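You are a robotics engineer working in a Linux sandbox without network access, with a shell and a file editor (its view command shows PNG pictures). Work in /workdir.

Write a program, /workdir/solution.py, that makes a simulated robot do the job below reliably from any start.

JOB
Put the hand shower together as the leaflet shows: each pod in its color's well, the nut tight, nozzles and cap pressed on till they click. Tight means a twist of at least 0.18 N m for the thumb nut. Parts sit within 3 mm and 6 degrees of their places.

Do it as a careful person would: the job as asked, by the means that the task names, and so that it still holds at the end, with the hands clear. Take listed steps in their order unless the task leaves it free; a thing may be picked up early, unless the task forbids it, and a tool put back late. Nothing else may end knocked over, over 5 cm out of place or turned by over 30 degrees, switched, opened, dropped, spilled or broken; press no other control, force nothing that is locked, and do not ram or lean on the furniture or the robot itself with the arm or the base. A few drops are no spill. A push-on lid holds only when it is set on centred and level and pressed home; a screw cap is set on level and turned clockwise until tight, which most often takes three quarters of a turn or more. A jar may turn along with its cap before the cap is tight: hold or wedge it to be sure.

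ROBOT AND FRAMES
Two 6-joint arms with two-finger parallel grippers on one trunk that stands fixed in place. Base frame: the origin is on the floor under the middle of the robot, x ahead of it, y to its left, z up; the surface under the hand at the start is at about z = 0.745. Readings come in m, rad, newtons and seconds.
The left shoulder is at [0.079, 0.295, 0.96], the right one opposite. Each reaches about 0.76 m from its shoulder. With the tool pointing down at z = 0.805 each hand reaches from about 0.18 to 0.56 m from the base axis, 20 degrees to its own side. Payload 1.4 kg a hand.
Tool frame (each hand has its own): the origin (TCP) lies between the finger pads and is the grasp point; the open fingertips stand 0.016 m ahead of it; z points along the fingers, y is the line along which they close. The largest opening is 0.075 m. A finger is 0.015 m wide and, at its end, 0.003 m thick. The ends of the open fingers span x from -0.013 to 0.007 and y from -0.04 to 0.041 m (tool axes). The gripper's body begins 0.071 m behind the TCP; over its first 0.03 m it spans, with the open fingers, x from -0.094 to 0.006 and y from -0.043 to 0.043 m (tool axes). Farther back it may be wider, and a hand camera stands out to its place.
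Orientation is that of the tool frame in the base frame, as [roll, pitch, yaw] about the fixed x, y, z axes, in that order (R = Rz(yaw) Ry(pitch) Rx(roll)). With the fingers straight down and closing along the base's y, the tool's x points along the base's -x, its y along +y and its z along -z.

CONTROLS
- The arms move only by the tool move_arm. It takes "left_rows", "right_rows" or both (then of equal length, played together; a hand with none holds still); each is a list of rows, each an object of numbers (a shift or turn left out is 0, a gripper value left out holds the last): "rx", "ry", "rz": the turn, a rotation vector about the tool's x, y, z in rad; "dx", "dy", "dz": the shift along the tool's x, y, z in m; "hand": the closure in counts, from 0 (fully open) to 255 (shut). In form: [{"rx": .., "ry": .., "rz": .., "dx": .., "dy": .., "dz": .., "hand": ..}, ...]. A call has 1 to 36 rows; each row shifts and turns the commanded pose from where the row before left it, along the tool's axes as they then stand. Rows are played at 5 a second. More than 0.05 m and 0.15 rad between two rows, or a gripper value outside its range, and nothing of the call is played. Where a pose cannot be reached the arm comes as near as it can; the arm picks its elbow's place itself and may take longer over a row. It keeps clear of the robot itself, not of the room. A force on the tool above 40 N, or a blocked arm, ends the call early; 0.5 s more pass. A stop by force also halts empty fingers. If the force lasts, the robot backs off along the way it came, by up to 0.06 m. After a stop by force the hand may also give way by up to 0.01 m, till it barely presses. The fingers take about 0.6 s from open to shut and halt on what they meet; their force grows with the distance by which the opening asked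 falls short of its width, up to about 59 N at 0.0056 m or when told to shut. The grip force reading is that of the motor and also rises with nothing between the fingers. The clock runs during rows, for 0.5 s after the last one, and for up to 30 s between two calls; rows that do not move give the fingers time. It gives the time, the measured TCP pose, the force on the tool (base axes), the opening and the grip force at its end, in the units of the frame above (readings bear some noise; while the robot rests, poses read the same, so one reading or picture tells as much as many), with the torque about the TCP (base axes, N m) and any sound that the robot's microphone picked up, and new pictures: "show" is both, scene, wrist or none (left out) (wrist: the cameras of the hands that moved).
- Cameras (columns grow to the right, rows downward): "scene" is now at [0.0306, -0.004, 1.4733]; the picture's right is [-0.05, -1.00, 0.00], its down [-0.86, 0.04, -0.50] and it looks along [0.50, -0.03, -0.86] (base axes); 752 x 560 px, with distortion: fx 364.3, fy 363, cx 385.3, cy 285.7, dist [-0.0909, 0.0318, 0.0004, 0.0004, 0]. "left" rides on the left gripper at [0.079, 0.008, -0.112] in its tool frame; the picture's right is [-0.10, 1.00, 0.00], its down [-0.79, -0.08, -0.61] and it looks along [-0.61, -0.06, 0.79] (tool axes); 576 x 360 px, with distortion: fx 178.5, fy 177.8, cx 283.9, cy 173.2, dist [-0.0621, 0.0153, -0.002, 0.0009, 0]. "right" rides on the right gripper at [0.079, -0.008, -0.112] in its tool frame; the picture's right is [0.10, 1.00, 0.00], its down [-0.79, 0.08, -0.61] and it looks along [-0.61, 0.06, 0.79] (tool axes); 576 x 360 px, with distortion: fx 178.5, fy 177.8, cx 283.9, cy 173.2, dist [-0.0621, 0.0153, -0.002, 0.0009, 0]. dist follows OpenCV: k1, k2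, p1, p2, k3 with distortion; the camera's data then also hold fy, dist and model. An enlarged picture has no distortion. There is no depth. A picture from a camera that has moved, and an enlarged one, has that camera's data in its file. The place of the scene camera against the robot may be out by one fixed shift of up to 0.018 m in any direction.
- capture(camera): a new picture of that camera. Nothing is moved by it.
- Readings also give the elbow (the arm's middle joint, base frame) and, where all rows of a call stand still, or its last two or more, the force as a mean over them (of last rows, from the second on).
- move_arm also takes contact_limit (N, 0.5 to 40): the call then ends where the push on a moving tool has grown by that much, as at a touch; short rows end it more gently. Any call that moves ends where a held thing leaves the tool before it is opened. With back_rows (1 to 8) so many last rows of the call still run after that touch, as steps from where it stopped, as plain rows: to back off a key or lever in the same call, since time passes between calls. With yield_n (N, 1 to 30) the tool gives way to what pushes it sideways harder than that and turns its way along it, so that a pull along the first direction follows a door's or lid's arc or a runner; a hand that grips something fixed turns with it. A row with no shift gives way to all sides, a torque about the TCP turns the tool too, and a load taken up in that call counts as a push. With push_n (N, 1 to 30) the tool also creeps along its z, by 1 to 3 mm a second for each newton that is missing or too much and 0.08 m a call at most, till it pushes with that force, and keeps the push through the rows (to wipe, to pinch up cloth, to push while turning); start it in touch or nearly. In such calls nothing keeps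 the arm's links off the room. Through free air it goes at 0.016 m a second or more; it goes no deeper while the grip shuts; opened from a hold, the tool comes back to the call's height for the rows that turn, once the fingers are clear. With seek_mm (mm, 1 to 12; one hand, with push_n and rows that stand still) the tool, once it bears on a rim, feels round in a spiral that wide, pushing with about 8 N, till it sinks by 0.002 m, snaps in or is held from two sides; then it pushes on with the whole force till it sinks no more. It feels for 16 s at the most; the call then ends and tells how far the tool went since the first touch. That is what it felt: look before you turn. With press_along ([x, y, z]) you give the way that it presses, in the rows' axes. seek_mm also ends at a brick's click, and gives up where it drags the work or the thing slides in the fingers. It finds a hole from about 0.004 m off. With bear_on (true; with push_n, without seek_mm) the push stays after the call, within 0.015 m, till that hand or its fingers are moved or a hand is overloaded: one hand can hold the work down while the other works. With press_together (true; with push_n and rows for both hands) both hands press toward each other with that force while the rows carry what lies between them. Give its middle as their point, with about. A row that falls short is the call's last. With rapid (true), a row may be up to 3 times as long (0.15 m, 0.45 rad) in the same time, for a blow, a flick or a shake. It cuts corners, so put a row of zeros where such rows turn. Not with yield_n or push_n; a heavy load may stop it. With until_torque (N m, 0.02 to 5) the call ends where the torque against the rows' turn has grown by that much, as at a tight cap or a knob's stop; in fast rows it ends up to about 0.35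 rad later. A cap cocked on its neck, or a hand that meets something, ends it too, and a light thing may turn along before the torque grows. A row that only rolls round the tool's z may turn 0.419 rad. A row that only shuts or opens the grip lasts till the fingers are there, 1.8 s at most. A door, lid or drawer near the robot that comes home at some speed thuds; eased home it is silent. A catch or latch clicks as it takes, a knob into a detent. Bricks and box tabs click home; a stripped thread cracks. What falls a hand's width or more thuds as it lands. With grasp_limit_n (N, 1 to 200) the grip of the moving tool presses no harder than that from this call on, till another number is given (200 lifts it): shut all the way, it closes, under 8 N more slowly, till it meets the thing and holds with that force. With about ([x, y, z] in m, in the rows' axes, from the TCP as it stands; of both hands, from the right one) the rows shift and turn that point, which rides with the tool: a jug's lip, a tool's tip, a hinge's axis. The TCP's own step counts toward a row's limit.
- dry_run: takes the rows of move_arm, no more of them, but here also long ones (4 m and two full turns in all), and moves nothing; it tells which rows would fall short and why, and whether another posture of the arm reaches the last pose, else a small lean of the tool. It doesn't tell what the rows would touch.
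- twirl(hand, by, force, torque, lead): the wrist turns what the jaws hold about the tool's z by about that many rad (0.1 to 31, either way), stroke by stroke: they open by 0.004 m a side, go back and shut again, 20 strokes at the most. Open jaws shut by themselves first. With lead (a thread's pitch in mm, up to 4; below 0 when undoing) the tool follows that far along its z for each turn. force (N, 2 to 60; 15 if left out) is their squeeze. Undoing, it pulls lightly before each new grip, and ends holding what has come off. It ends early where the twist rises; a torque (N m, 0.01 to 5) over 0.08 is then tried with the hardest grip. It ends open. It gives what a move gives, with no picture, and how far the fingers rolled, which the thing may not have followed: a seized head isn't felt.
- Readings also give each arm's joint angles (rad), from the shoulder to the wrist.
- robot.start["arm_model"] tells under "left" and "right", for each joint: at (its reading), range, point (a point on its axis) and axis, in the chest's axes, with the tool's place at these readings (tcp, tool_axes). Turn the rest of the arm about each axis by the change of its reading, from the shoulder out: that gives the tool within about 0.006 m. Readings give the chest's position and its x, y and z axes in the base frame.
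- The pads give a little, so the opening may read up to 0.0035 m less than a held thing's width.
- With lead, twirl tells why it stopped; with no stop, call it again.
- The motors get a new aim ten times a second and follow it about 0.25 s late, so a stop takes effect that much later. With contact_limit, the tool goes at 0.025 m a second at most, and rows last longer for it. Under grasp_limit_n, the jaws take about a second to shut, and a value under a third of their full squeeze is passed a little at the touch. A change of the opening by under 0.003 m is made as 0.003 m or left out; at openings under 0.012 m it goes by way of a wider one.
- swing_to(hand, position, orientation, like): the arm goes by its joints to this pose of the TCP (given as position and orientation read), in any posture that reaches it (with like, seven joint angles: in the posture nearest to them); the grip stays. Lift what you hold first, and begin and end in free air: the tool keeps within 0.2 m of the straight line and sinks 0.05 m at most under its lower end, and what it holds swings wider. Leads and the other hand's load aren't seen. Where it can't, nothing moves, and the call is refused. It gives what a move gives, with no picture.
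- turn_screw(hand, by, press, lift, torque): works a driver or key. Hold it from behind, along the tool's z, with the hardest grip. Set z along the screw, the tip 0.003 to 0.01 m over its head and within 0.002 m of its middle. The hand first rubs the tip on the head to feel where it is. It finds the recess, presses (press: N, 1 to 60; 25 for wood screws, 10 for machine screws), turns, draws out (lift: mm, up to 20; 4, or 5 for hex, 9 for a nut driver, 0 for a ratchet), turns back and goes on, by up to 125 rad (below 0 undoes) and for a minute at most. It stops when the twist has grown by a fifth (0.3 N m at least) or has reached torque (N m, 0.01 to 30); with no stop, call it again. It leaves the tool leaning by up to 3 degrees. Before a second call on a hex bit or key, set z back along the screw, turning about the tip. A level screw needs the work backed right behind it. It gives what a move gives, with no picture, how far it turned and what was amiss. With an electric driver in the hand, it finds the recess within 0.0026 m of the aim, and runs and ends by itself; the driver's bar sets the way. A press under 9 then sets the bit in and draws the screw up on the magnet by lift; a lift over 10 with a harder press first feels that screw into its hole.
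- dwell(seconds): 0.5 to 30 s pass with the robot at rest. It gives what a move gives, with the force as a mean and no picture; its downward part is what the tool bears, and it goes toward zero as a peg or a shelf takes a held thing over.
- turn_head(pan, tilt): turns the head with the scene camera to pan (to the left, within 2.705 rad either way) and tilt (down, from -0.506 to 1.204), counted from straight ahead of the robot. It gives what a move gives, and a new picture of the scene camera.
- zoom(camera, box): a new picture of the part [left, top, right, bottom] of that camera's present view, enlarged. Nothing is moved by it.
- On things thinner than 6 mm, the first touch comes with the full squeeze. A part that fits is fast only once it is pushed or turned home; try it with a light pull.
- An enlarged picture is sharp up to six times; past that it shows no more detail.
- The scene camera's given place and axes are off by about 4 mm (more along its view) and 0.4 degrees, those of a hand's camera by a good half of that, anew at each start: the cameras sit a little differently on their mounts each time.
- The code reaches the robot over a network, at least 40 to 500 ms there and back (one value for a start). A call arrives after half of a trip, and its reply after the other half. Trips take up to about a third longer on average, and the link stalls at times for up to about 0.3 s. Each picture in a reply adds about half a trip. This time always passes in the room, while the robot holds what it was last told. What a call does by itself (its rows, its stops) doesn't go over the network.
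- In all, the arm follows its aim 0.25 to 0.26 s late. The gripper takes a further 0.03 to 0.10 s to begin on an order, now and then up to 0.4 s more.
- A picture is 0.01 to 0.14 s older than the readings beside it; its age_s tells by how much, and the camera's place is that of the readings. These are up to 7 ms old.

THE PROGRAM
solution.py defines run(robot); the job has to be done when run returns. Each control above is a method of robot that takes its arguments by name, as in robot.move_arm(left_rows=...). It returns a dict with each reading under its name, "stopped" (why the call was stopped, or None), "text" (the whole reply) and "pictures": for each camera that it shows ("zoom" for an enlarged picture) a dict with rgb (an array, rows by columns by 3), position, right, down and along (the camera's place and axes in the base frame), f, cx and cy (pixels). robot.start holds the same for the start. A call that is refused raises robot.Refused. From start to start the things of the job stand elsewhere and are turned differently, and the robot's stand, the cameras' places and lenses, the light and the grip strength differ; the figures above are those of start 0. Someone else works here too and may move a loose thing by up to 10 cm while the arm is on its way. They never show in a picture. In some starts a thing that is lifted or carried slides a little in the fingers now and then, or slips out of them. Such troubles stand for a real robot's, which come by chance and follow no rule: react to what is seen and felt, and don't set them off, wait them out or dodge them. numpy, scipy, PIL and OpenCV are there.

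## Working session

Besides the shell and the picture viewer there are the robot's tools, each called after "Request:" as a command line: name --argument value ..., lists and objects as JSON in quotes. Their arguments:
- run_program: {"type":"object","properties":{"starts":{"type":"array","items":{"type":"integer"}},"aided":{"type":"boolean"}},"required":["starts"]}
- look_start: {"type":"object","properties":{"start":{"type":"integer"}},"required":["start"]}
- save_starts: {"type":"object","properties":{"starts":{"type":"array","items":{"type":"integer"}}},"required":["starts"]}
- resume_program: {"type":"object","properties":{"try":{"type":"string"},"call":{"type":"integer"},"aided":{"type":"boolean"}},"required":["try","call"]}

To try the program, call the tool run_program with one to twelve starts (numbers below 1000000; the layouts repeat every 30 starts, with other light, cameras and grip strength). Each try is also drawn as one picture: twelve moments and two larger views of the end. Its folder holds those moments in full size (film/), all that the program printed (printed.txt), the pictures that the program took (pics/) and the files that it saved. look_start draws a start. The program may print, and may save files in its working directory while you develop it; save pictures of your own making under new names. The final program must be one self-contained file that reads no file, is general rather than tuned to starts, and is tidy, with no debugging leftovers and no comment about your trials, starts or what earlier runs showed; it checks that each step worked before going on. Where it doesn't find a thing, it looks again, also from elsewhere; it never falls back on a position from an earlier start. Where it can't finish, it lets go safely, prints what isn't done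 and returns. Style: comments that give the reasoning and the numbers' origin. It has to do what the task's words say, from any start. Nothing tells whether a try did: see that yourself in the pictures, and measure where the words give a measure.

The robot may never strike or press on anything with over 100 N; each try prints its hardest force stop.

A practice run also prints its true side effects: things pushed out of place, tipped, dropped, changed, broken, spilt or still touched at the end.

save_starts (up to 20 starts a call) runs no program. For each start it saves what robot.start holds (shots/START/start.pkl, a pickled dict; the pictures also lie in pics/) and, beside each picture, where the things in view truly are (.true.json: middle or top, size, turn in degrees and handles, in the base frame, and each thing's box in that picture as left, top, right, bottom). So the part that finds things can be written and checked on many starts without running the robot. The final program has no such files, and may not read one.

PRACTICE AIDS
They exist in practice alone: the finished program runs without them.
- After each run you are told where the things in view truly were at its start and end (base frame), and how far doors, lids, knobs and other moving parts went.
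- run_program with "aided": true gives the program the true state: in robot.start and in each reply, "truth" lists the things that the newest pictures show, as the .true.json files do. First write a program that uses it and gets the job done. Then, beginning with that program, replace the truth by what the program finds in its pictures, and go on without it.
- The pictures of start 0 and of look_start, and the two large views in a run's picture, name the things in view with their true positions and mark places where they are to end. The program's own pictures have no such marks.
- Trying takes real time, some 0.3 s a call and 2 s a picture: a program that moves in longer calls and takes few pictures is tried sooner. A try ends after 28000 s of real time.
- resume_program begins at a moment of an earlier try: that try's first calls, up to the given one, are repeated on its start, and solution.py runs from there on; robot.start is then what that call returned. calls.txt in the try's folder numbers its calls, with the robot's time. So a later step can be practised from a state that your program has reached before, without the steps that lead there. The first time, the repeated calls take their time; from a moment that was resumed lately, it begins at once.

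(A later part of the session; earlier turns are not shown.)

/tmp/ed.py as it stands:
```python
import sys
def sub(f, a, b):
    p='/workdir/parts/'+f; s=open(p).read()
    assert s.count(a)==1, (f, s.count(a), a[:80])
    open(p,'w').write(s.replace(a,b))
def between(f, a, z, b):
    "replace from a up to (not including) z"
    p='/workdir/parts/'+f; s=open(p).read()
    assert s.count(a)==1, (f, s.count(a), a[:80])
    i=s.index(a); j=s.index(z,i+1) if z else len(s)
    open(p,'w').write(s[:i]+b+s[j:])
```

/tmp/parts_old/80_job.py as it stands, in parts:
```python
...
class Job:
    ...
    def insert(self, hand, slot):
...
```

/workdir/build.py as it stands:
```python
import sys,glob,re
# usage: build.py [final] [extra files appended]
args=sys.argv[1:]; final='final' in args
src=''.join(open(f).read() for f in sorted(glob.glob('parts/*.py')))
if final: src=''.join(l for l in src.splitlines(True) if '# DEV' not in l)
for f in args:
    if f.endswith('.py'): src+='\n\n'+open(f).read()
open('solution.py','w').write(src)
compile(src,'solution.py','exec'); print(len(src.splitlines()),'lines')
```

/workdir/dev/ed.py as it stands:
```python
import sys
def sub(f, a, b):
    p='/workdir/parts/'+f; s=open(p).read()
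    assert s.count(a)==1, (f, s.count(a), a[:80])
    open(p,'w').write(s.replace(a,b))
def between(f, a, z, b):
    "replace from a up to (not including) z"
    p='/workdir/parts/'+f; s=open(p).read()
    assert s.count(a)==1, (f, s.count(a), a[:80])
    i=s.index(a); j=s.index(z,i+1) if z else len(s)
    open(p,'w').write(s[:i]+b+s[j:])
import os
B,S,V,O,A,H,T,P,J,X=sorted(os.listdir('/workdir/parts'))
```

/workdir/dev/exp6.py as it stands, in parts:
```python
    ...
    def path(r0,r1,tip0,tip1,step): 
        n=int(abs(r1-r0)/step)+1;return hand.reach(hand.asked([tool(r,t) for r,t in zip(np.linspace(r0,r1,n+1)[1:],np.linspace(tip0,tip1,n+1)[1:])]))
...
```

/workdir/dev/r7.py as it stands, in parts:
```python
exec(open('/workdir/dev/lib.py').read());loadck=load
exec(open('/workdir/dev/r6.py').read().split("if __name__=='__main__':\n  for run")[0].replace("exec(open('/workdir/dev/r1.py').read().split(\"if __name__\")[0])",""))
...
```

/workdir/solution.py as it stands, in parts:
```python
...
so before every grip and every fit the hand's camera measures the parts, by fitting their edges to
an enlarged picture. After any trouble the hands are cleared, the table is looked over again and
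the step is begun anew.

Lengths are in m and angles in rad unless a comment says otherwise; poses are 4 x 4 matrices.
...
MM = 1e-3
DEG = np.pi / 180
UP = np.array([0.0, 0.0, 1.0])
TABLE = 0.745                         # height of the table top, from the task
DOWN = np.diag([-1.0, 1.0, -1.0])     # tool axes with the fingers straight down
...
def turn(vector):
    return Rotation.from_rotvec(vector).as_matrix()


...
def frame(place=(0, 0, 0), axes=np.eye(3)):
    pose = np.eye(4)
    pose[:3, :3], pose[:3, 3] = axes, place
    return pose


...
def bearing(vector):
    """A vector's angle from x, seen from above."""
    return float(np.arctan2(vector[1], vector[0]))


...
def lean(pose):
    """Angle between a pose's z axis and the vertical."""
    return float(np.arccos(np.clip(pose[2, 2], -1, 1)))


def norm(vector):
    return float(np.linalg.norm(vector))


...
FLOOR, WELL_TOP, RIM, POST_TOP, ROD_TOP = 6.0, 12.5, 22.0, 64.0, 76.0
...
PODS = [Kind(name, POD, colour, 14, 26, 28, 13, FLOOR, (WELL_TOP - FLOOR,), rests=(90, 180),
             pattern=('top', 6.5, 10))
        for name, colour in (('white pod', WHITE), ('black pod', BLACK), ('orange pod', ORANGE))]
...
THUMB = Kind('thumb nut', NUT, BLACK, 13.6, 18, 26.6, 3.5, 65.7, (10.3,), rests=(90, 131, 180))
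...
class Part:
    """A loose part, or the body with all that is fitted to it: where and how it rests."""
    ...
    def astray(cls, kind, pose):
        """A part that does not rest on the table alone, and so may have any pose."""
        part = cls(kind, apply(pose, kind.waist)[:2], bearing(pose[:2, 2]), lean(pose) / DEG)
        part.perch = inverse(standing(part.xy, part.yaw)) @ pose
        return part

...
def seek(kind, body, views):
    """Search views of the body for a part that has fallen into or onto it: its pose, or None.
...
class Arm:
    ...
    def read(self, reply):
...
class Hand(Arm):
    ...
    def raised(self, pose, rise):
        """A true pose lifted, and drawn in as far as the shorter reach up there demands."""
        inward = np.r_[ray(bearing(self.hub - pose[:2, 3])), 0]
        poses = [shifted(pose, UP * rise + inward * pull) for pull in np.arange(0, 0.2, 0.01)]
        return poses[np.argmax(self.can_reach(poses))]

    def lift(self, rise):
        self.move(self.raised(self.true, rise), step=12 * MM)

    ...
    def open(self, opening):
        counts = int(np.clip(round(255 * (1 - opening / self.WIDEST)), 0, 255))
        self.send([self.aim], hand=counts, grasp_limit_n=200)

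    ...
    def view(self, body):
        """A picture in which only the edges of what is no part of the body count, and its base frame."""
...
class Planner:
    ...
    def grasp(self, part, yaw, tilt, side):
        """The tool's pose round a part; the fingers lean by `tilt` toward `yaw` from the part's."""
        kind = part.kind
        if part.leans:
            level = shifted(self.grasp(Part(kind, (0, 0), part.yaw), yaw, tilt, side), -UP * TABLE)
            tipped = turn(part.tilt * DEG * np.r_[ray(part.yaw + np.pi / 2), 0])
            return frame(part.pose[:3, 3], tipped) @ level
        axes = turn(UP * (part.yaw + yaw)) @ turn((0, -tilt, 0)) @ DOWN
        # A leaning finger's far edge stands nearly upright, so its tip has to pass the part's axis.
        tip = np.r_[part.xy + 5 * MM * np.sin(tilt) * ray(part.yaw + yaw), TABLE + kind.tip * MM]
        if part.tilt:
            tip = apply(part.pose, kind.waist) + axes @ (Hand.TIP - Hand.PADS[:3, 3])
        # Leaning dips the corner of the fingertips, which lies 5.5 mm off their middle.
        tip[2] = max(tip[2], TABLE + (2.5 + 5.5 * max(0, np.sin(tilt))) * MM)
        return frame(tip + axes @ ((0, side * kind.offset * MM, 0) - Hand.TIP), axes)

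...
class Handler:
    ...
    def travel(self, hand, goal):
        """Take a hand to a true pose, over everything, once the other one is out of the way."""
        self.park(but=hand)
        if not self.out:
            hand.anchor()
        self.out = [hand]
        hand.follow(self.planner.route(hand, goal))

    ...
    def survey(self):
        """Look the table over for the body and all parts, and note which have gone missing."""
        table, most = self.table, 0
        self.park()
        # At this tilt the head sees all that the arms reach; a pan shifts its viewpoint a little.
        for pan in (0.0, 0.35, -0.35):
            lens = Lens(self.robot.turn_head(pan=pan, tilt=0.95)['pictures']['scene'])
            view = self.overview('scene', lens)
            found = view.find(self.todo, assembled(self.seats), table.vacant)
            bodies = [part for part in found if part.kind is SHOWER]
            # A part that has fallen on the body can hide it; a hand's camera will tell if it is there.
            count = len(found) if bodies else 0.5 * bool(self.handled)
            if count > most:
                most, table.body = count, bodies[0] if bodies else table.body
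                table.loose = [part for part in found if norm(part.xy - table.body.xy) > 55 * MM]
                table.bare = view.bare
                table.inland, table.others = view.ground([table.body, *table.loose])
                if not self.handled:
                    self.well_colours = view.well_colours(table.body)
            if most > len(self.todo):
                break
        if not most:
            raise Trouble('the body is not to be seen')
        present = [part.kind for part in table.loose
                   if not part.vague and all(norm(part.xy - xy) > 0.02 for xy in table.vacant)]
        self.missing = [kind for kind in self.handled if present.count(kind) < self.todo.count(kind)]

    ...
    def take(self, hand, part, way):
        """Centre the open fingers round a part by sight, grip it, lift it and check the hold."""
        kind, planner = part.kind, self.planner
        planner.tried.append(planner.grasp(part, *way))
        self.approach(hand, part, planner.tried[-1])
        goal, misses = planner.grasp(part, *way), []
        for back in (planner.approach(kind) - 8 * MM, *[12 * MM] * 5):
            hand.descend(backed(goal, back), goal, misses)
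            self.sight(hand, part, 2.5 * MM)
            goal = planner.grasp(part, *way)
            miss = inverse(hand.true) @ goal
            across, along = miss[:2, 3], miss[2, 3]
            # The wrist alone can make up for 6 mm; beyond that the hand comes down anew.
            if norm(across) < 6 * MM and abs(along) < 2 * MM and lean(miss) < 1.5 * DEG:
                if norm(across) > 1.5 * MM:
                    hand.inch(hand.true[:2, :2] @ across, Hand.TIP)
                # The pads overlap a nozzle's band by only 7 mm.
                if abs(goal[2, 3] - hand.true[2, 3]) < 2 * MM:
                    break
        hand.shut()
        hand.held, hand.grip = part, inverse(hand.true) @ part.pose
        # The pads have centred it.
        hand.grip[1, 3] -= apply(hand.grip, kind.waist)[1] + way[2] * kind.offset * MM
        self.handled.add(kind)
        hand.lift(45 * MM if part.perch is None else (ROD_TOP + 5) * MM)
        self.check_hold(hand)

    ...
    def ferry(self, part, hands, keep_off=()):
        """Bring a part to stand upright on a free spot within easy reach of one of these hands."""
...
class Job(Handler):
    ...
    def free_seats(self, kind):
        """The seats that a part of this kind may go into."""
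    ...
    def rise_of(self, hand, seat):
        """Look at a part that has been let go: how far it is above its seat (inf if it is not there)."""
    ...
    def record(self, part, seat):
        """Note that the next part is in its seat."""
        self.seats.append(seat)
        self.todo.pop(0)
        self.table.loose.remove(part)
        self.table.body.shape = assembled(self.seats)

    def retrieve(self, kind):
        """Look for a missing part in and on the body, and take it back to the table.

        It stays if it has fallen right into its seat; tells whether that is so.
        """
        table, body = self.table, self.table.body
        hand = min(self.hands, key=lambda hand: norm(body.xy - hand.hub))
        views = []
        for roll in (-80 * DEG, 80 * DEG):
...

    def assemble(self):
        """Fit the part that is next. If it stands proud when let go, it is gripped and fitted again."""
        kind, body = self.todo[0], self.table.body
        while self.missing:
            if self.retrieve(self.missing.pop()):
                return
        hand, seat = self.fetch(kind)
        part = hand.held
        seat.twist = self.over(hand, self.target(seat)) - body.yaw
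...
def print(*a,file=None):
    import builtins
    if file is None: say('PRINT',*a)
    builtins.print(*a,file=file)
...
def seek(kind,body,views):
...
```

Request:
run_program --starts '[9,2,26,13,28,5]' --aided true

```text
start 9: the program ran to its end; ended at 577 s after 251 calls; force stops 0; side effects: none; picture: runs/046_start9/film.png
truly, at the start (base frame, m): hand shower body middle [0.462, -0.106, 0.783], turned -99.0 degrees; white filter pod middle [0.558, 0.304, 0.758], turned -170.0 degrees; black filter pod middle [0.495, 0.187, 0.758], turned 93.0 degrees; orange filter pod middle [0.307, -0.086, 0.758], turned -137.0 degrees; spacer ring middle [0.394, 0.125, 0.754], turned 169.0 degrees; spreader plate middle [0.357, 0.356, 0.754], turned 163.0 degrees; rotor middle [0.247, 0.171, 0.752], turned 99.0 degrees; face plate middle [0.513, -0.363, 0.76], turned 99.0 degrees; spray nozzle middle [0.32, -0.003, 0.754], turned -56.0 degrees; spray nozzle middle [0.263, -0.422, 0.754], turned -44.0 degrees; spray nozzle middle [0.28, 0.04, 0.754], turned 7.0 degrees; spray nozzle middle [0.277, -0.186, 0.754], turned -53.0 degrees; thumb nut middle [0.319, -0.235, 0.754], turned -15.0 degrees; center cap middle [0.571, -0.005, 0.752], turned 165.0 degrees
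truly, at the end (base frame, m): hand shower body middle [0.369, -0.093, 0.783], turned -89.0 degrees; white filter pod middle [0.396, -0.018, 0.764], turned -129.0 degrees; black filter pod middle [0.461, -0.103, 0.758], turned -56.0 degrees; orange filter pod middle [0.307, -0.086, 0.758], turned -137.0 degrees; spacer ring middle [0.394, 0.125, 0.754], turned 169.0 degrees; spreader plate middle [0.357, 0.356, 0.754], turned 163.0 degrees; rotor middle [0.247, 0.171, 0.752], turned 99.0 degrees; face plate middle [0.513, -0.363, 0.76], turned 99.0 degrees; spray nozzle middle [0.259, -0.024, 0.754], turned -72.0 degrees; spray nozzle middle [0.263, -0.422, 0.754], turned -44.0 degrees; spray nozzle middle [0.28, 0.04, 0.754], turned 7.0 degrees; spray nozzle middle [0.277, -0.186, 0.754], turned -53.0 degrees; thumb nut middle [0.319, -0.235, 0.754], turned -15.0 degrees; center cap middle [0.571, -0.005, 0.752], turned 165.0 degrees; glass shade middle [0.32, -0.695, 0.775], turned -73.0 degrees; glass shade middle [0.495, -0.635, 0.775], turned -90.0 degrees
Trouble: practice drop of the white pod, 0 mm off.
Seen: the white pod has fallen on the body.
Trouble: practice drop of the black pod, 8 mm off.
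Seen: the black pod has fallen on the body.
Trouble: the black pod has shifted in the fingers.
Seen: the black pod lies 0 degrees from upright.
practice time is over
The hand shower is assembled.

start 2: the program ran to its end; ended at 720 s after 349 calls; force stops 0; side effects: none; picture: runs/046_start2/film.png
truly, at the start (base frame, m): hand shower body middle [0.515, -0.021, 0.783], turned -84.0 degrees; white filter pod middle [0.273, 0.134, 0.758], turned 12.0 degrees; black filter pod middle [0.251, -0.074, 0.758], turned -8.0 degrees; orange filter pod middle [0.353, 0.454, 0.758], turned -110.0 degrees; spacer ring middle [0.533, 0.233, 0.754], turned 104.0 degrees; spreader plate middle [0.275, 0.234, 0.754], turned 96.0 degrees; rotor middle [0.525, 0.426, 0.752], turned 5.0 degrees; face plate middle [0.527, -0.282, 0.76], turned -180.0 degrees; spray nozzle middle [0.298, -0.046, 0.754], turned 163.0 degrees; spray nozzle middle [0.364, -0.276, 0.754], turned 62.0 degrees; spray nozzle middle [0.354, 0.128, 0.754], turned 104.0 degrees; spray nozzle middle [0.356, -0.207, 0.754], turned 27.0 degrees; thumb nut middle [0.396, -0.022, 0.754], turned -5.0 degrees; center cap middle [0.26, -0.235, 0.752], turned -161.0 degrees
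truly, at the end (base frame, m): hand shower body middle [0.329, -0.014, 0.783], turned -76.0 degrees; white filter pod middle [0.338, 0.065, 0.764], turned 59.0 degrees; black filter pod middle [0.292, 0.079, 0.764], turned -10.0 degrees; orange filter pod middle [0.303, 0.032, 0.764], turned -3.0 degrees; spacer ring middle [0.539, 0.231, 0.754], turned 106.0 degrees; spreader plate middle [0.275, 0.234, 0.754], turned 96.0 degrees; rotor middle [0.525, 0.426, 0.752], turned 5.0 degrees; face plate middle [0.527, -0.282, 0.76], turned -180.0 degrees; spray nozzle middle [0.298, -0.046, 0.754], turned 163.0 degrees; spray nozzle middle [0.364, -0.276, 0.754], turned 62.0 degrees; spray nozzle middle [0.354, 0.128, 0.754], turned 104.0 degrees; spray nozzle middle [0.356, -0.207, 0.754], turned 27.0 degrees; thumb nut middle [0.396, -0.022, 0.754], turned -5.0 degrees; center cap middle [0.26, -0.235, 0.752], turned -161.0 degrees; glass shade middle [0.32, -0.595, 0.775], turned -73.0 degrees; glass shade middle [0.495, -0.535, 0.775], turned -90.0 degrees
Trouble: practice drop of the black pod, 20 mm off.
Seen: the black pod has fallen on the body.
Trouble: the black pod has shifted in the fingers.
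Seen: the black pod lies 90 degrees from upright.
Seen: the black pod lies 180 degrees from upright.
Trouble: practice drop of the orange pod, 6 mm off.
Seen: the orange pod has fallen on the body.
Seen: the orange pod lies 180 degrees from upright.
The hand shower is assembled.

start 26: the program ran to its end; ended at 622 s after 296 calls; force stops 0; side effects: none; picture: runs/046_start26/film.png
truly, at the start (base frame, m): hand shower body middle [0.524, -0.146, 0.783], turned -87.0 degrees; white filter pod middle [0.395, 0.143, 0.758], turned 73.0 degrees; black filter pod middle [0.344, 0.131, 0.758], turned 108.0 degrees; orange filter pod middle [0.543, 0.355, 0.758], turned 10.0 degrees; spacer ring middle [0.513, 0.066, 0.754], turned 170.0 degrees; spreader plate middle [0.595, 0.218, 0.754], turned -128.0 degrees; rotor middle [0.412, 0.227, 0.752], turned -179.0 degrees; face plate middle [0.566, -0.403, 0.76], turned 141.0 degrees; spray nozzle middle [0.291, -0.08, 0.754], turned 157.0 degrees; spray nozzle middle [0.309, -0.267, 0.754], turned -64.0 degrees; spray nozzle middle [0.644, -0.165, 0.754], turned 1.0 degrees; spray nozzle middle [0.314, -0.369, 0.754], turned 149.0 degrees; thumb nut middle [0.317, -0.43, 0.754], turned -151.0 degrees; center cap middle [0.443, -0.463, 0.752], turned -33.0 degrees
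truly, at the end (base frame, m): hand shower body middle [0.342, -0.081, 0.783], turned -103.0 degrees; white filter pod middle [0.386, -0.015, 0.764], turned 125.0 degrees; black filter pod middle [0.351, 0.019, 0.764], turned -98.0 degrees; orange filter pod middle [0.342, -0.03, 0.769], turned 168.0 degrees; spacer ring middle [0.513, 0.066, 0.754], turned 170.0 degrees; spreader plate middle [0.595, 0.218, 0.754], turned -128.0 degrees; rotor middle [0.412, 0.227, 0.752], turned -179.0 degrees; face plate middle [0.566, -0.403, 0.76], turned 141.0 degrees; spray nozzle middle [0.291, -0.08, 0.754], turned 157.0 degrees; spray nozzle middle [0.309, -0.267, 0.754], turned -64.0 degrees; spray nozzle middle [0.644, -0.165, 0.754], turned 1.0 degrees; spray nozzle middle [0.314, -0.369, 0.754], turned 149.0 degrees; thumb nut middle [0.317, -0.43, 0.754], turned -151.0 degrees; center cap middle [0.443, -0.463, 0.752], turned -33.0 degrees; glass shade middle [0.37, -0.745, 0.775], turned -73.0 degrees
Trouble: the body is not where it was.
Trouble: practice drop of the white pod, 0 mm off.
Seen: the white pod has fallen on the body.
Trouble: practice drop of the black pod, 0 mm off.
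Seen: the black pod has fallen on the body.
Trouble: the black pod is not in the fingers.
Trouble: practice drop of the orange pod, 2 mm off.
practice time is over
The hand shower is assembled.

start 13: the program ran to its end; ended at 746 s after 338 calls; force stops 0; side effects: none; picture: runs/046_start13/film.png
truly, at the start (base frame, m): hand shower body middle [0.556, -0.128, 0.783], turned -84.0 degrees; white filter pod middle [0.346, 0.224, 0.758], turned 38.0 degrees; black filter pod middle [0.467, 0.115, 0.758], turned -30.0 degrees; orange filter pod middle [0.433, -0.004, 0.758], turned 13.0 degrees; spacer ring middle [0.588, 0.172, 0.754], turned -78.0 degrees; spreader plate middle [0.533, 0.335, 0.754], turned -71.0 degrees; rotor middle [0.349, 0.105, 0.752], turned -156.0 degrees; face plate middle [0.575, -0.368, 0.76], turned -19.0 degrees; spray nozzle middle [0.424, -0.295, 0.754], turned 124.0 degrees; spray nozzle middle [0.682, -0.262, 0.754], turned 174.0 degrees; spray nozzle middle [0.669, -0.14, 0.754], turned -33.0 degrees; spray nozzle middle [0.668, 0.03, 0.754], turned 97.0 degrees; thumb nut middle [0.385, -0.078, 0.754], turned -57.0 degrees; center cap middle [0.426, -0.41, 0.752], turned 37.0 degrees
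truly, at the end (base frame, m): hand shower body middle [0.359, -0.135, 0.783], turned -81.0 degrees; white filter pod middle [0.376, -0.057, 0.764], turned 33.0 degrees; black filter pod middle [0.331, -0.039, 0.764], turned 66.0 degrees; orange filter pod middle [0.338, -0.087, 0.768], turned -43.0 degrees; spacer ring middle [0.588, 0.172, 0.754], turned -78.0 degrees; spreader plate middle [0.533, 0.335, 0.754], turned -71.0 degrees; rotor middle [0.349, 0.105, 0.752], turned -156.0 degrees; face plate middle [0.575, -0.368, 0.76], turned -19.0 degrees; spray nozzle middle [0.424, -0.295, 0.754], turned 124.0 degrees; spray nozzle middle [0.682, -0.262, 0.754], turned 174.0 degrees; spray nozzle middle [0.669, -0.14, 0.754], turned -33.0 degrees; spray nozzle middle [0.668, 0.03, 0.754], turned 97.0 degrees; thumb nut middle [0.446, -0.135, 0.754], turned -71.0 degrees; center cap middle [0.426, -0.41, 0.752], turned 37.0 degrees; glass shade middle [0.42, -0.695, 0.775], turned -73.0 degrees
Trouble: practice drop of the white pod, 1 mm off.
Seen: the white pod has fallen on the body.
Seen: the white pod lies 90 degrees from upright.
Trouble: the white pod is not in the fingers.
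Seen: the white pod lies 90 degrees from upright.
Trouble: practice drop of the black pod, 3 mm off.
Seen: the black pod has fallen on the body.
Trouble: practice drop of the orange pod, 0 mm off.
practice time is over
The hand shower is assembled.

start 28: the program ran to its end; ended at 578 s after 256 calls; force stops 0; side effects: none; picture: runs/046_start28/film.png
truly, at the start (base frame, m): hand shower body middle [0.595, -0.135, 0.783], turned 71.0 degrees; white filter pod middle [0.455, 0.194, 0.758], turned 132.0 degrees; black filter pod middle [0.553, 0.231, 0.758], turned -41.0 degrees; orange filter pod middle [0.694, 0.078, 0.758], turned -72.0 degrees; spacer ring middle [0.579, 0.134, 0.754], turned -5.0 degrees; spreader plate middle [0.746, 0.263, 0.754], turned 158.0 degrees; rotor middle [0.489, 0.308, 0.752], turned -61.0 degrees; face plate middle [0.659, -0.468, 0.76], turned -98.0 degrees; spray nozzle middle [0.455, -0.286, 0.754], turned -129.0 degrees; spray nozzle middle [0.475, 0.054, 0.754], turned 8.0 degrees; spray nozzle middle [0.501, -0.471, 0.754], turned -179.0 degrees; spray nozzle middle [0.428, -0.349, 0.754], turned -82.0 degrees; thumb nut middle [0.368, -0.332, 0.754], turned 16.0 degrees; center cap middle [0.457, -0.174, 0.752], turned 104.0 degrees; glass shade middle [0.42, -0.745, 0.775], turned -73.0 degrees
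truly, at the end (base frame, m): hand shower body middle [0.375, 0.033, 0.783], turned 81.0 degrees; white filter pod middle [0.335, -0.036, 0.764], turned 106.0 degrees; black filter pod middle [0.372, -0.067, 0.764], turned -84.0 degrees; orange filter pod middle [0.694, 0.078, 0.758], turned -72.0 degrees; spacer ring middle [0.579, 0.134, 0.754], turned -5.0 degrees; spreader plate middle [0.746, 0.263, 0.754], turned 158.0 degrees; rotor middle [0.489, 0.308, 0.752], turned -61.0 degrees; face plate middle [0.659, -0.468, 0.76], turned -98.0 degrees; spray nozzle middle [0.455, -0.286, 0.754], turned -129.0 degrees; spray nozzle middle [0.475, 0.054, 0.754], turned 8.0 degrees; spray nozzle middle [0.501, -0.471, 0.754], turned -179.0 degrees; spray nozzle middle [0.428, -0.349, 0.754], turned -82.0 degrees; thumb nut middle [0.368, -0.332, 0.754], turned 16.0 degrees; center cap middle [0.457, -0.174, 0.752], turned 104.0 degrees; glass shade middle [0.42, -0.745, 0.775], turned -73.0 degrees
Trouble: practice drop of the white pod, 0 mm off.
Seen: the white pod has fallen on the body.
Trouble: practice drop of the black pod, 0 mm off.
Seen: the black pod has fallen on the body.
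Trouble: the black pod is not where it was.
Seen: the black pod has fallen on the body.
Trouble: the black pod is not where it was.
practice time is over
The hand shower is assembled.

start 5: the program ran to its end; ended at 661 s after 305 calls; force stops 0; side effects: none; picture: runs/046_start5/film.png
truly, at the start (base frame, m): hand shower body middle [0.466, -0.054, 0.783], turned -99.0 degrees; white filter pod middle [0.358, 0.397, 0.758], turned 104.0 degrees; black filter pod middle [0.262, -0.125, 0.758], turned 135.0 degrees; orange filter pod middle [0.272, 0.378, 0.758], turned -178.0 degrees; spacer ring middle [0.277, 0.124, 0.754], turned 126.0 degrees; spreader plate middle [0.383, 0.272, 0.754], turned 6.0 degrees; rotor middle [0.574, 0.266, 0.752], turned 173.0 degrees; face plate middle [0.544, -0.451, 0.76], turned 84.0 degrees; spray nozzle middle [0.317, -0.047, 0.754], turned 175.0 degrees; spray nozzle middle [0.436, 0.146, 0.754], turned -12.0 degrees; spray nozzle middle [0.327, -0.192, 0.754], turned -35.0 degrees; spray nozzle middle [0.243, -0.429, 0.754], turned -73.0 degrees; thumb nut middle [0.378, -0.222, 0.754], turned 83.0 degrees; center cap middle [0.301, -0.252, 0.752], turned -120.0 degrees; leaflet middle [0.667, -0.038, 0.878], turned -92.0 degrees
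truly, at the end (base frame, m): hand shower body middle [0.375, -0.044, 0.783], turned -83.0 degrees; white filter pod middle [0.358, 0.397, 0.758], turned 104.0 degrees; black filter pod middle [0.262, -0.125, 0.758], turned 135.0 degrees; orange filter pod middle [0.272, 0.378, 0.758], turned -178.0 degrees; spacer ring middle [0.365, 0.03, 0.771], turned 114.0 degrees; spreader plate middle [0.383, 0.272, 0.754], turned 6.0 degrees; rotor middle [0.574, 0.266, 0.752], turned 173.0 degrees; face plate middle [0.366, 0.03, 0.796], turned -175.0 degrees; spray nozzle middle [0.369, -0.005, 0.801], turned -138.0 degrees; spray nozzle middle [0.331, 0.027, 0.801], turned -29.0 degrees; spray nozzle middle [0.327, -0.192, 0.754], turned -35.0 degrees; spray nozzle middle [0.243, -0.429, 0.754], turned -73.0 degrees; thumb nut middle [0.378, -0.222, 0.754], turned 83.0 degrees; center cap middle [0.301, -0.252, 0.752], turned -120.0 degrees; glass shade middle [0.32, -0.695, 0.775], turned -73.0 degrees; glass shade middle [0.495, -0.635, 0.775], turned -90.0 degrees
Trouble: practice drop of the nozzle, 3 mm off.
Seen: the nozzle has fallen on the body.
The nozzle has clicked.
Trouble: practice drop of the nozzle, 14 mm off.
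Seen: the nozzle has fallen on the body.
The nozzle has clicked.
The hand shower is assembled.
```

```bash
cd /workdir; for s in 28 26; do echo == $s; grep -E "seek |TRUTH|PRINT|take |ferry |measure (white|black) pod|inspect|rise_of|shut" runs/046_start$s/log.txt | grep -v -E 'CHECKP|!!|fallen on' | sed -e "s/('hand shower body', [^)]*), //" | cut -c1-170 | awk '/practice drop/{f=1} f' | head -60; done
```

```text
== 28
 67   140  PRINT Trouble: practice drop of the white pod, 0 mm off.
105   216    seek 0.3929325214530667 [340.1 -39.7 771.1] 7.421966630800666
105   216    TRUTH [('white filter pod', [0.336, -0.036, 0.764])]
105   216    ferry white pod@[340.1 -39.7]/7 (left,right)
105   216     take right white pod@[340.1 -39.7]/7 (-2.377,0,1)
108   245       measure white pod q0.43 dx [-4.6  1.1  2.5  1.6 -0.3  2.3  0.0 -0.1 -0.0] at [335.5 -38.6] 139.9 err [ 11.5 -21.8  -3.3   6.2  -0.8   1.1]
110   248      measure white pod q0.42 dx [-0.9  0.3  0.6  0.9 -0.4  1.6 -0.0 -0.1 -0.0] at [334.6 -38.3] 140.4 err [ 12.5 -22.2  -1.7   6.2  -0.9   1.1]
112   251      measure white pod q0.38 dx [-0.3  0.0 -0.6  0.1 -0.0  0.2 -0.0 -0.0  0.0] at [334.2 -38.3] 139.8 err [ 12.6 -22.2  -1.5   6.1  -0.9   1.1]
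114   256      shut tcp[333.6 -37.3  42.1] F[-0.6 -0.8  0.0] Mz 0.01 w 26.7
124   273      measure white pod q0.85 dx [ 2.3  0.5 -0.0 -1.4 -0.3 -0.1 -0.2  0.4  0.0] at [ 366.8 -155.1] 104.9 err [ 11.3 -22.6  -1.6   5.9  -0.5   1.1]
124   273   take right white pod@[ 366.8 -155.1] (-1.315,0,1)
127   278     measure white pod q0.83 dx [-0.2  1.1 -0.0  0.1 -0.3 -0.1  0.0  0.0  0.0] at [ 366.6 -154.0] 104.9 err [ 11.3 -22.9  -1.7   6.0  -0.5   1.1]
129   281    measure white pod q0.75 dx [-0.2  0.2 -0.0  0.2 -0.2  0.1  0.1 -0.0  0.0] at [ 366.4 -153.7] 104.9 err [ 11.5 -23.0  -1.6   6.1  -0.5   1.2]
130   283    shut tcp[ 367.7 -153.8   28.9] F[ 0.8  0.0 -0.2] Mz 0.01 w 26.7
149   314   inspect white pod q0.83 [-0.2  0.1 -0.8 -0.0] model h 6.0
149   314   take left black pod@[565.1 223.5] (-0.1415,0.1396,1)
154   331     measure black pod q0.80 dx [-1.7  0.9  0.0  2.5 -1.2  2.4  0.3 -0.4 -0.1] at [563.3 224.3] 0.0 err [11.0 -7.0 -1.8  1.3 -0.9  1.8]
156   335    measure black pod q0.74 dx [ 0.1 -0.1 -0.0 -0.1  0.2 -0.3  0.0 -0.0  0.0] at [563.4 224.2] 0.0 err [10.8 -6.8 -2.1  1.4 -0.9  1.8]
157   337    shut tcp[562.3 224.1  28.7] F[-0.5  0.1  0.4] Mz -0.02 w 26.7
164   350  PRINT Trouble: practice drop of the black pod, 0 mm off.
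202   420    seek 0.3791121155845843 [384.6 -70.8 772.0] 153.80635990254083
202   420    TRUTH [('black filter pod', [0.374, -0.066, 0.767])]
202   420    ferry black pod@[384.6 -70.8]/153 (left,right)
202   420     take right black pod@[384.6 -70.8]/153 (-0.0156,-0.4189,1)
206   461       measure black pod q0.31 dx [ 2.1 17.7 -0.2 -0.8 -7.9 -0.7  0.0 -0.1  0.9] at [386.7 -53.1] -50.5 err [ 10.7 -30.4  -6.7   6.2  -0.4   2.3]
208   465      measure black pod q0.24 dx [-2.0  5.4  3.3  2.8 -7.3 -0.4  0.0  0.0  0.2] at [386.7 -53.1] -50.5 err [ 10.7 -30.4  -6.7   6.2  -0.4   2.3]
208   465  PRINT Trouble: the black pod is not where it was.
246   538    seek 0.3792402349815096 [373.6 -72.6 756.4] 11.266644243917645
246   538    TRUTH [('black filter pod', [0.372, -0.067, 0.764])]
246   538    ferry black pod@[373.6 -72.6]/11 (left,right)
246   538     take right black pod@[373.6 -72.6]/11 (2.846,0,1)
249   560       measure black pod q0.31 dx [-1.1 -1.7  1.2  0.5  0.9  0.8 -0.0  0.1 -0.1] at [372.5 -74.4] -31.1 err [ 16.5 -28.5  -5.2   6.2  -0.1   1.9]
251   563      measure black pod q0.29 dx [-0.0  0.3 -2.2  0.1 -0.4 -0.9  0.1  0.0  0.1] at [372.5 -74.4] -31.1 err [ 16.5 -28.5  -5.2   6.2  -0.1   1.9]
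251   563  PRINT Trouble: the black pod is not where it was.
254   569  PRINT practice time is over
256   578  PRINT The hand shower is assembled.
== 26
 76   153  PRINT Trouble: practice drop of the white pod, 0 mm off.
114   228    seek 0.4483168724940494 [387.5 -18.9 763.6] 24.31009509618432
114   228    TRUTH [('white filter pod', [0.386, -0.014, 0.768])]
114   228    ferry white pod@[387.5 -18.9]/24 (left,right)
114   228     take right white pod@[387.5 -18.9]/24 (1.165,0,1)
118   257       measure white pod q0.67 dx [-0.3  0.8 -1.3  0.3 -1.0 -5.9 -0.8  0.4 -0.0] at [387.3 -18.1] -116.8 err [ 1.3 -6.1 -7.3 -1.2 -1.6 -1.1]
120   260      measure white pod q0.78 dx [-0.3  0.0 -1.8  0.7 -0.1  0.1 -0.2  0.1  0.1] at [387.0 -18.0] -118.7 err [ 2.0 -6.3 -7.3 -1.4 -1.5 -1.1]
121   262      shut tcp[385.4 -25.8  32.2] F[ 0.3  0.1 -0.0] Mz -0.03 w 26.5
131   279      measure white pod q0.73 dx [-0.1  0.0  0.0  0.2 -0.1  5.1  0.3 -0.7  0.1] at [ 426.4 -108.3] -29.9 err [ 2.2 -6.4 -2.2 -1.1 -2.1 -1.0]
131   279   take right white pod@[ 426.4 -108.3] (1.021,0,1)
134   283     measure white pod q0.76 dx [ 0.4 -0.0  0.0 -0.2  0.1  0.1  0.1 -0.1 -0.0] at [ 426.8 -108.4] -29.9 err [ 2.0 -6.3 -2.1 -1.0 -2.2 -1.0]
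136   286    measure white pod q0.61 dx [ 0.1 -0.2 -0.0 -0.1  0.2  0.1  0.1  0.0 -0.0] at [ 426.9 -108.5] -29.9 err [ 2.0 -6.1 -2.0 -0.9 -2.2 -1.0]
137   288    shut tcp[ 426.6 -108.0   28.3] F[ 0.5  0.2 -0.1] Mz 0.00 w 26.6
156   319   inspect white pod q0.83 [-0.0 -0.4 -0.6  0.0] model h 6.0
156   319   take left black pod@[338.5 129.4] (-0.5532,0,1)
161   334     measure black pod q0.79 dx [ 1.2 -0.8  0.0 -3.1  2.0  3.1  0.2 -0.2  0.0] at [339.7 128.7] -0.0 err [-0.7  1.7 -2.4  1.8  0.8  0.2]
163   338    measure black pod q0.78 dx [-0.1 -0.1 -0.0  0.2  0.4 -0.0 -0.2  0.1  0.0] at [339.6 128.6] -0.0 err [-0.5  2.1 -2.4  1.6  0.9  0.2]
165   343    shut tcp[340.7 127.6  28.0] F[-1.1  1.0 -0.1] Mz -0.03 w 26.6
172   355  PRINT Trouble: practice drop of the black pod, 0 mm off.
210   423    seek 0.39126809673094715 [349.9   7.8 764.8] 55.649507767277285
210   423    TRUTH [('black filter pod', [0.349, 0.014, 0.769])]
210   423    ferry black pod@[349.9   7.8]/55 (left,right)
210   423     take right black pod@[349.9   7.8]/55 (0.558,-0.4189,1)
213   449       measure black pod q0.73 dx [ 1.0  1.2 -2.2 -0.4 -0.4 -4.7  0.4 -1.0  0.2] at [350.9   9.0] -76.6 err [ 1.4 -6.7 -6.0 -0.2 -3.0 -1.1]
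215   452      measure black pod q0.71 dx [-0.8  1.0  0.1  1.0 -1.3 -0.4  0.1 -0.1 -0.0] at [350.0  10.0] -76.5 err [ 2.4 -8.0 -6.4 -0.1 -3.1 -1.1]
217   454      measure black pod q0.69 dx [ 0.4 -0.4 -0.2 -0.2  0.2 -0.2  0.0 -0.0  0.0] at [350.4   9.7] -76.7 err [ 2.2 -7.7 -6.5 -0.1 -3.1 -1.1]
219   460      shut tcp[352.9   6.4  27.4] F[ 0.4  0.3 -0.4] Mz -0.01 w 34.2
220   462  PRINT Trouble: the black pod is not in the fingers.
229   478    measure black pod q0.80 dx [ 0.4 -0.7  0.0 -1.2  2.3  4.8 -1.6  2.2  0.1] at [ 425.4 -111.3] -30.0 err [ 1.0 -5.4 -1.8 -1.7 -0.9 -1.0]
237   487   take right black pod@[ 425.6 -110.2] (-0.03155,0,1)
241   507     measure black pod q0.88 dx [ 0.1  0.5 -0.0 -0.2 -0.9  0.5  0.1 -1.2  0.1] at [ 425.7 -109.7] -0.0 err [ 0.8 -6.3 -1.3 -1.6 -2.1 -0.9]
243   510    measure black pod q0.78 dx [ 0.2 -0.3 -0.0 -0.5  0.9 -0.1  0.1 -0.1 -0.1] at [ 425.9 -110.0] -0.0 err [ 0.3 -5.4 -1.4 -1.5 -2.2 -0.9]
245   516    shut tcp[ 423.9 -110.7   29.1] F[ 0.2 -0.1  0.1] Mz -0.02 w 26.5
264   550   inspect black pod q0.52 [0.1 0.1 0.2 0.0] model h 6.0
264   550   take left orange pod@[539.7 354.2] (1.16,0,1)
283   590    shut tcp[543.6 355.1  33.8] F[-3.2 -0.5  0.1] Mz -0.04 w 26.6
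291   608  PRINT Trouble: practice drop of the orange pod, 2 mm off.
294   613  PRINT practice time is over
296   622  PRINT The hand shower is assembled.
```

```bash
cd /workdir && cp -r parts old/parts_c16c && cat > /tmp/e.py <<'E'
import sys; sys.path.insert(0,'/workdir/dev')
from ed import *
between(X,'''    def retrieve(self, kind):''','''    def assemble(self):''','''    def seat_of(self, hand, kind, pose):
        """The seat that a part has fallen right into, given its rough pose; or None."""
        # A pod in its well shows few edges of its own, so its pose is rougher than that of the others.
        rough = 2.5 if kind in PODS else 1
        if kind is self.todo[0] and lean(pose) < rough * 6 * DEG:
            for seat in self.free_seats(kind):
                seat.height += self.THREAD * (kind is THUMB)
                if norm((pose - seat.pose(self.table.body))[:3, 3]) < rough * 6 * MM:
                    return seat if abs(self.rise_of(hand, seat)) < 2.5 * MM else None
        return None

    def retrieve(self, kind):
        """Look for a missing part in and on the body, and take it back to the table.

        It stays if it has fallen right into its seat; tells whether that is so.
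        """
        table, body = self.table, self.table.body
        hand = min(self.hands, key=lambda hand: norm(body.xy - hand.hub))
        views = []
        for roll in (-80 * DEG, 80 * DEG):
            axes = turn(UP * (bearing(body.xy - hand.hub) + roll)) @ DOWN
            self.travel(hand, hand.raised(frame((*body.xy, TABLE), axes), 0.13))
            views.append(hand.view(body))
        pose = seek(kind, body, views)
        if pose is None:
            return False
        print(f'Seen: the {kind.name} has fallen on the body.')
        seat = self.seat_of(hand, kind, pose)
        part = Part.astray(kind, seat.pose(body) if seat else pose)
        # The head has taken it for something unknown, or something else for it.
        table.others = table.others[np.linalg.norm(table.others[:, :2] - part.xy, axis=1)
                                    > (kind.radius + 45) * MM]
        table.loose = [part] + [other for other in table.loose if other.kind is not kind
                                or not other.vague and norm(other.xy - part.xy) > 0.06]
        # Parts with a pattern are taken out in any case, to see which way up they are or to press them.
        if seat and not kind.pattern:
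            self.record(part, seat)
            return True
        self.ferry(part, self.hands)
        return False

''')
sub(B,'''an enlarged picture. After any trouble the hands are cleared, the table is looked over again and
the step is begun anew.
''','''an enlarged picture. After any trouble the hands are cleared, the table is looked over again, a part
that has fallen is fetched back, and the step is begun anew.
''')
sub(J,'''        hand.lift(45 * MM if part.perch is None else (ROD_TOP + 5) * MM)
''','''        # What has fallen on the body may have to come off the post.
        hand.lift((45 if part.perch is None else ROD_TOP + 5) * MM)
''')
sub(J,'''            # A part that has fallen on the body can hide it; a hand's camera will tell if it is there.
''','''            # A part that has fallen on the body can hide it. Then it is taken to be where it was set,
            # which a hand's camera will check.
''')
sub(P,'''        if part.leans:
''','''        if part.leans:
            # The grip of a standing part, tipped along with it.
''')
E
python3 /tmp/e.py; python3 build.py final && awk 'length>108' solution.py; grep -n -E "say\(|DEV|truth|open\('|pickle|trial|start [0-9]" solution.py; python3 - <<'E'
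import ast,builtins
src=open('/workdir/solution.py').read();t=ast.parse(src)
names={n.id for n in ast.walk(t) if isinstance(n,ast.Name) and isinstance(n.ctx,ast.Load)}|{n.attr for n in ast.walk(t) if isinstance(n,ast.Attribute)}
print('unused',[n.name for n in ast.walk(t) if isinstance(n,(ast.FunctionDef,ast.ClassDef)) and n.name not in names and not n.name.startswith('__')])
E
diff old/solution_c15.py solution.py | grep '^>' | cut -c3-
```

```text
2309 lines
unused ['run']
an enlarged picture. After any trouble the hands are cleared, the table is looked over again, a part
that has fallen is fetched back, and the step is begun anew.
    def may_look(self, seen, slack=0.0):
        """Whether it may have this colour, given over that of the table."""
        if self.colour is CHROME:
            return True
        due = np.array(self.colour)
        vivid = norm(due / due.mean() - 1)
        # Glare pales a colour by up to a half. Brightness varies more; it only tells black from
        # white, and on a table that is bright itself, white is hardly brighter.
        shade = 0.8 - seen.mean() if due.mean() < 1 else seen.mean() - 0.97
        return (norm(seen / seen.mean() - due / due.mean()) < 0.15 + 0.5 * vivid + slack / 3
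                and (vivid > 0.1 or shade > -slack))

        self.perch = None        # its pose over that place, if it has fallen into or onto the body
        self.vague = False       # whether something else may have been taken for it

    @classmethod
    def astray(cls, kind, pose):
        """A part that does not rest on the table alone, and so may have any pose."""
        part = cls(kind, apply(pose, kind.waist)[:2], bearing(pose[:2, 2]), lean(pose) / DEG)
        part.perch = inverse(standing(part.xy, part.yaw)) @ pose
        return part

    @property
    def leans(self):
        """Whether it is astray, but upright enough to be gripped as a standing part is."""
        return self.perch is not None and self.tilt < 55
        rest = self.kind.resting(self.tilt * DEG) if self.perch is None else self.perch
        return standing(self.xy + x[:2], self.yaw + x[2]) @ rest
    def erase(self, mask):
        """Forget the edges under a mask, as they are known to belong to other things."""
        self.grain[mask > 0] = self.slopes[0][mask > 0] = self.slopes[1][mask > 0] = 0

    def drawn(self, shape, pose):
        """A mask along the edges of a shape at a pose in the camera's frame."""
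        points, directions = shape.edges(inverse(pose)[:3, 3])
        ends = self.project(apply(pose, points[:, None] + directions[:, None] * [[-MM], [MM]]))
        blank = np.zeros(self.size[::-1], np.uint8)
        return cv2.polylines(blank, ends.round().astype(np.int32), False, 1, thickness=4)

    def has_colour(self, kind, pose):
        """Whether what is seen at a pose (camera frame) has a kind's colour against its surroundings."""
        outline = self.project(apply(pose, kind.shape.skin()))
        inside, beside = (self.tint(outline.mean(0) + (outline - outline.mean(0)) * scale)
                          for scale in (0.7, 1.7))
        # In the hand's shadow white is down to 0.77 of the table's brightness; black stays near 0.45.
        return kind.may_look(inside / beside, slack=0.33)

def seek(kind, body, views):
    """Search views of the body for a part that has fallen into or onto it: its pose, or None.

    Each view is a picture and the base frame's pose in that camera's frame. From one side alone a
    round end would pass for the whole part, so every guess has to hold in all of them.
    """
    # A fit finds its way from some 7 mm off at the rim. Only small parts tumble in so short a fall.
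    step = min(7 / kind.radius, 30 * DEG)
    turns = [turn(tilt * np.r_[ray(yaw), 0]) for tilt in np.arange(0, np.pi if kind.rests else 0.6, step)
             for yaw in np.linspace(0, 2 * np.pi, max(1, round(2 * np.pi * np.sin(tilt) / step)), False)]
    places, aside = [UP * kind.seat * MM + kind.waist], 18 * MM
    if kind.rests:
        places += [np.r_[36 * ray(angle), body.shape.rim()[1] + 8] * MM for angle in ROUND[::4]]
        aside = 7 * MM

    def follow(waist, views, aside):
        """Fit the part in one view after the other, from a pose that has its origin in the waist."""
        cov = np.diag([aside, aside, 10 * MM, *[step / 2] * 3]) ** 2
        qualities, coloured = [], not kind.rests     # only the small parts have look-alikes
        for picture, base in views:
            match = picture.fit(kind.shape, lambda x: base @ nudged(waist, x) @ frame(-kind.waist), cov,
                                starts=1)
            # The views are known to about a millimetre and a degree against each other.
            waist, cov = nudged(waist, match.x), match.cov + np.diag([1 * MM] * 3 + [1 * DEG] * 3) ** 2
            qualities.append(match.quality)
            coloured = coloured or picture.has_colour(kind, match.pose)
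        return coloured * np.mean(qualities), waist

    found = []
    for first in (views, views[::-1]):
        guesses = [follow(body.pose @ frame(place, axes), first[:1], aside)
                   for place in places for axes in turns]
        guesses.sort(key=lambda guess: -guess[0])
        found += [follow(waist, first * 2, 2 * MM) for _, waist in guesses[:len(guesses) // 6 + 1]]
    quality, waist = max(found, key=lambda guess: guess[0])
    # The body's own rounds lend a small part up to a third of its edges. A large one can hardly be
    # anywhere else, and the body may hide most of it.
    return waist @ frame(-kind.waist) if quality > (0.36 if kind.rests else 0.2) else None


        top = self.circles(pose, (radius / 2, radius - 3, radius - 1.5), height)
        return bare.mean() >= 0.15 and part.kind.may_look(self.tint(top) / self.tint(beside[bare]))
        A doubtful fit counts less at the `vacant` places, where going for a part has been in vain.
            for quality, part in sorted(claims, key=lambda claim: -claim[0]):
                    part.vague = bool(part.kind.rests) and quality < 0.55
                    # Its edges must not count for another part as well.
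                    self.erase(self.drawn(part.shape, inverse(self.pose) @ part.pose))
        # Large parts go first, because small circles are found on them too. A true fit finds over a
        # third of its edges. A small part has to show more of them to pass as upright at once, since
        # its outline is much the same when it has fallen over.
        accept([(self.rate(part, 1.5 * MM), part) for part in candidates if not part.kind.rests], 0.36)
        accept([(self.rate(part, 1.5 * MM), part) for part in candidates if part.kind.rests], 0.55)
    def measure(self, picture, part, scenery=None):
        match = self.match(picture, part, self.screens(picture, with_held=True, scenery=scenery))
    def view(self, body):
        """A picture in which only the edges of what is no part of the body count, and its base frame."""
        self.open(self.WIDEST)
        body.doubt = 5 * MM
        picture = self.look(around(body.pose, SHOWER, 30 * MM))
        # What lies on the body may hide too much of it; then the readings alone have to do.
        self.measure(picture, body)
        base = inverse(self.true @ self.mount)
        picture.erase(self.screens(picture, with_held=False)[1])
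        picture.erase(picture.drawn(body.shape, base @ body.pose))
        return picture, base

        self.vacant = []         # places at which the head has seen a part that no hand could get
            # Right before the trunk the robot also keeps the camera's housing and the wrist away.
            close = max(limit - x if abs(y) < 0.15 else 0 for (x, y, _), limit in
                        zip(apply(high[i], [hand.mount[:3, 3], (-0.044, 0, -0.2)]), (0.17, 0.225)))
                           + 0.25 * max(0, 10 - gap / MM, 14 - over_table[i] / MM, close / MM))
        if part.leans:
            # The grip of a standing part, tipped along with it.
            level = shifted(self.grasp(Part(kind, (0, 0), part.yaw), yaw, tilt, side), -UP * TABLE)
            tipped = turn(part.tilt * DEG * np.r_[ray(part.yaw + np.pi / 2), 0])
            return frame(part.pose[:3, 3], tipped) @ level
            tilts = np.r_[tilts, -24 * DEG, -36 * DEG]
            # In the body there may be no room for a square grip.
            yaws = (0, np.pi) if part.tilt % 180 and part.perch is None else yaws
            # Pads that meet a part askew have to turn it first, to hold it by its side or its ends.
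            askew = np.arcsin(min(1, abs(poses[i, :3, 1] @ part.pose[:3, 2])))
            costs[i] += abs(ways[i][1]) / DEG / 8 + 3 * hidden + failed + 5 * np.sin(2 * askew)
        self.handled = set()             # the kinds that have been in the fingers
        self.missing = []                # those of them that have since gone from the table
        """Look the table over for the body and all parts, and note which have gone missing."""
            # A part that has fallen on the body can hide it. Then it is taken to be where it was set,
            # which a hand's camera will check.
            count = len(found) if bodies else 0.5 * bool(self.handled)
            if count > most:
                most, table.body = count, bodies[0] if bodies else table.body
                table.loose = [part for part in found if norm(part.xy - table.body.xy) > 55 * MM]
                table.bare = view.bare
                table.inland, table.others = view.ground([table.body, *table.loose])
                if not self.handled:
                break
        present = [part.kind for part in table.loose
                   if not part.vague and all(norm(part.xy - xy) > 0.02 for xy in table.vacant)]
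        self.missing = [kind for kind in self.handled if present.count(kind) < self.todo.count(kind)]

    def scout(self, kind):
        """Find a part with the hands' cameras, which see behind the things that hide it from the head."""
        table = self.table
                if part.kind is kind and norm(part.xy - table.body.xy) > 0.06:
                    table.loose.append(part)
                    return part
        raise Trouble(f'the {kind.name} is not to be seen')
        on_table = part.perch is None
        news = any_way_up and on_table and part.kind.rests and hand.recognise(picture, part)
        if not hand.measure(picture, part, None if on_table else self.table.body):
        # The pads have centred it.
        hand.grip[1, 3] -= apply(hand.grip, kind.waist)[1] + way[2] * kind.offset * MM
        self.handled.add(kind)
        # What has fallen on the body may have to come off the post.
        hand.lift((45 if part.perch is None else ROD_TOP + 5) * MM)
        part.xy, part.perch = apply(hand.carried, part.kind.waist)[:2], None
                    least = part.tilt - self.planner.SWING if part.perch is None else 0
                    yield Target(spot, yaws, max(tilt, least))
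            way = part.perch is None and planner.dragging(hand, part, length)
            self.table.vacant.append(part.xy)
                     if 0 <= part.tilt - tilt < self.planner.SWING + 20 or part.perch is not None]
            # Fingers that have lost a part may have shut on the body's post.
            if not part or hand.width < 0.6 * part.kind.width * MM:
                spots = [part.xy] if part.perch is None else []
                spots += [target.xy for target in self.free_spots(part, [hand])]
                       key=lambda part: norm(part.xy - self.table.body.xy)) or [self.scout(kind)]
    def record(self, part, seat):
        """Note that the next part is in its seat."""
        self.seats.append(seat)
        self.todo.pop(0)
        self.table.loose.remove(part)
        self.table.body.shape = assembled(self.seats)

    def seat_of(self, hand, kind, pose):
        """The seat that a part has fallen right into, given its rough pose; or None."""
        # A pod in its well shows few edges of its own, so its pose is rougher than that of the others.
        rough = 2.5 if kind in PODS else 1
        if kind is self.todo[0] and lean(pose) < rough * 6 * DEG:
            for seat in self.free_seats(kind):
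                seat.height += self.THREAD * (kind is THUMB)
                if norm((pose - seat.pose(self.table.body))[:3, 3]) < rough * 6 * MM:
                    return seat if abs(self.rise_of(hand, seat)) < 2.5 * MM else None
        return None

    def retrieve(self, kind):
        """Look for a missing part in and on the body, and take it back to the table.

        It stays if it has fallen right into its seat; tells whether that is so.
        """
        table, body = self.table, self.table.body
        hand = min(self.hands, key=lambda hand: norm(body.xy - hand.hub))
        views = []
        for roll in (-80 * DEG, 80 * DEG):
            axes = turn(UP * (bearing(body.xy - hand.hub) + roll)) @ DOWN
            self.travel(hand, hand.raised(frame((*body.xy, TABLE), axes), 0.13))
            views.append(hand.view(body))
        pose = seek(kind, body, views)
        if pose is None:
            return False
        print(f'Seen: the {kind.name} has fallen on the body.')
        seat = self.seat_of(hand, kind, pose)
        part = Part.astray(kind, seat.pose(body) if seat else pose)
        # The head has taken it for something unknown, or something else for it.
        table.others = table.others[np.linalg.norm(table.others[:, :2] - part.xy, axis=1)
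                                    > (kind.radius + 45) * MM]
        table.loose = [part] + [other for other in table.loose if other.kind is not kind
                                or not other.vague and norm(other.xy - part.xy) > 0.06]
        # Parts with a pattern are taken out in any case, to see which way up they are or to press them.
        if seat and not kind.pattern:
            self.record(part, seat)
            return True
        self.ferry(part, self.hands)
        return False

        while self.missing:
            if self.retrieve(self.missing.pop()):
                return
                    return self.record(part, seat)
```

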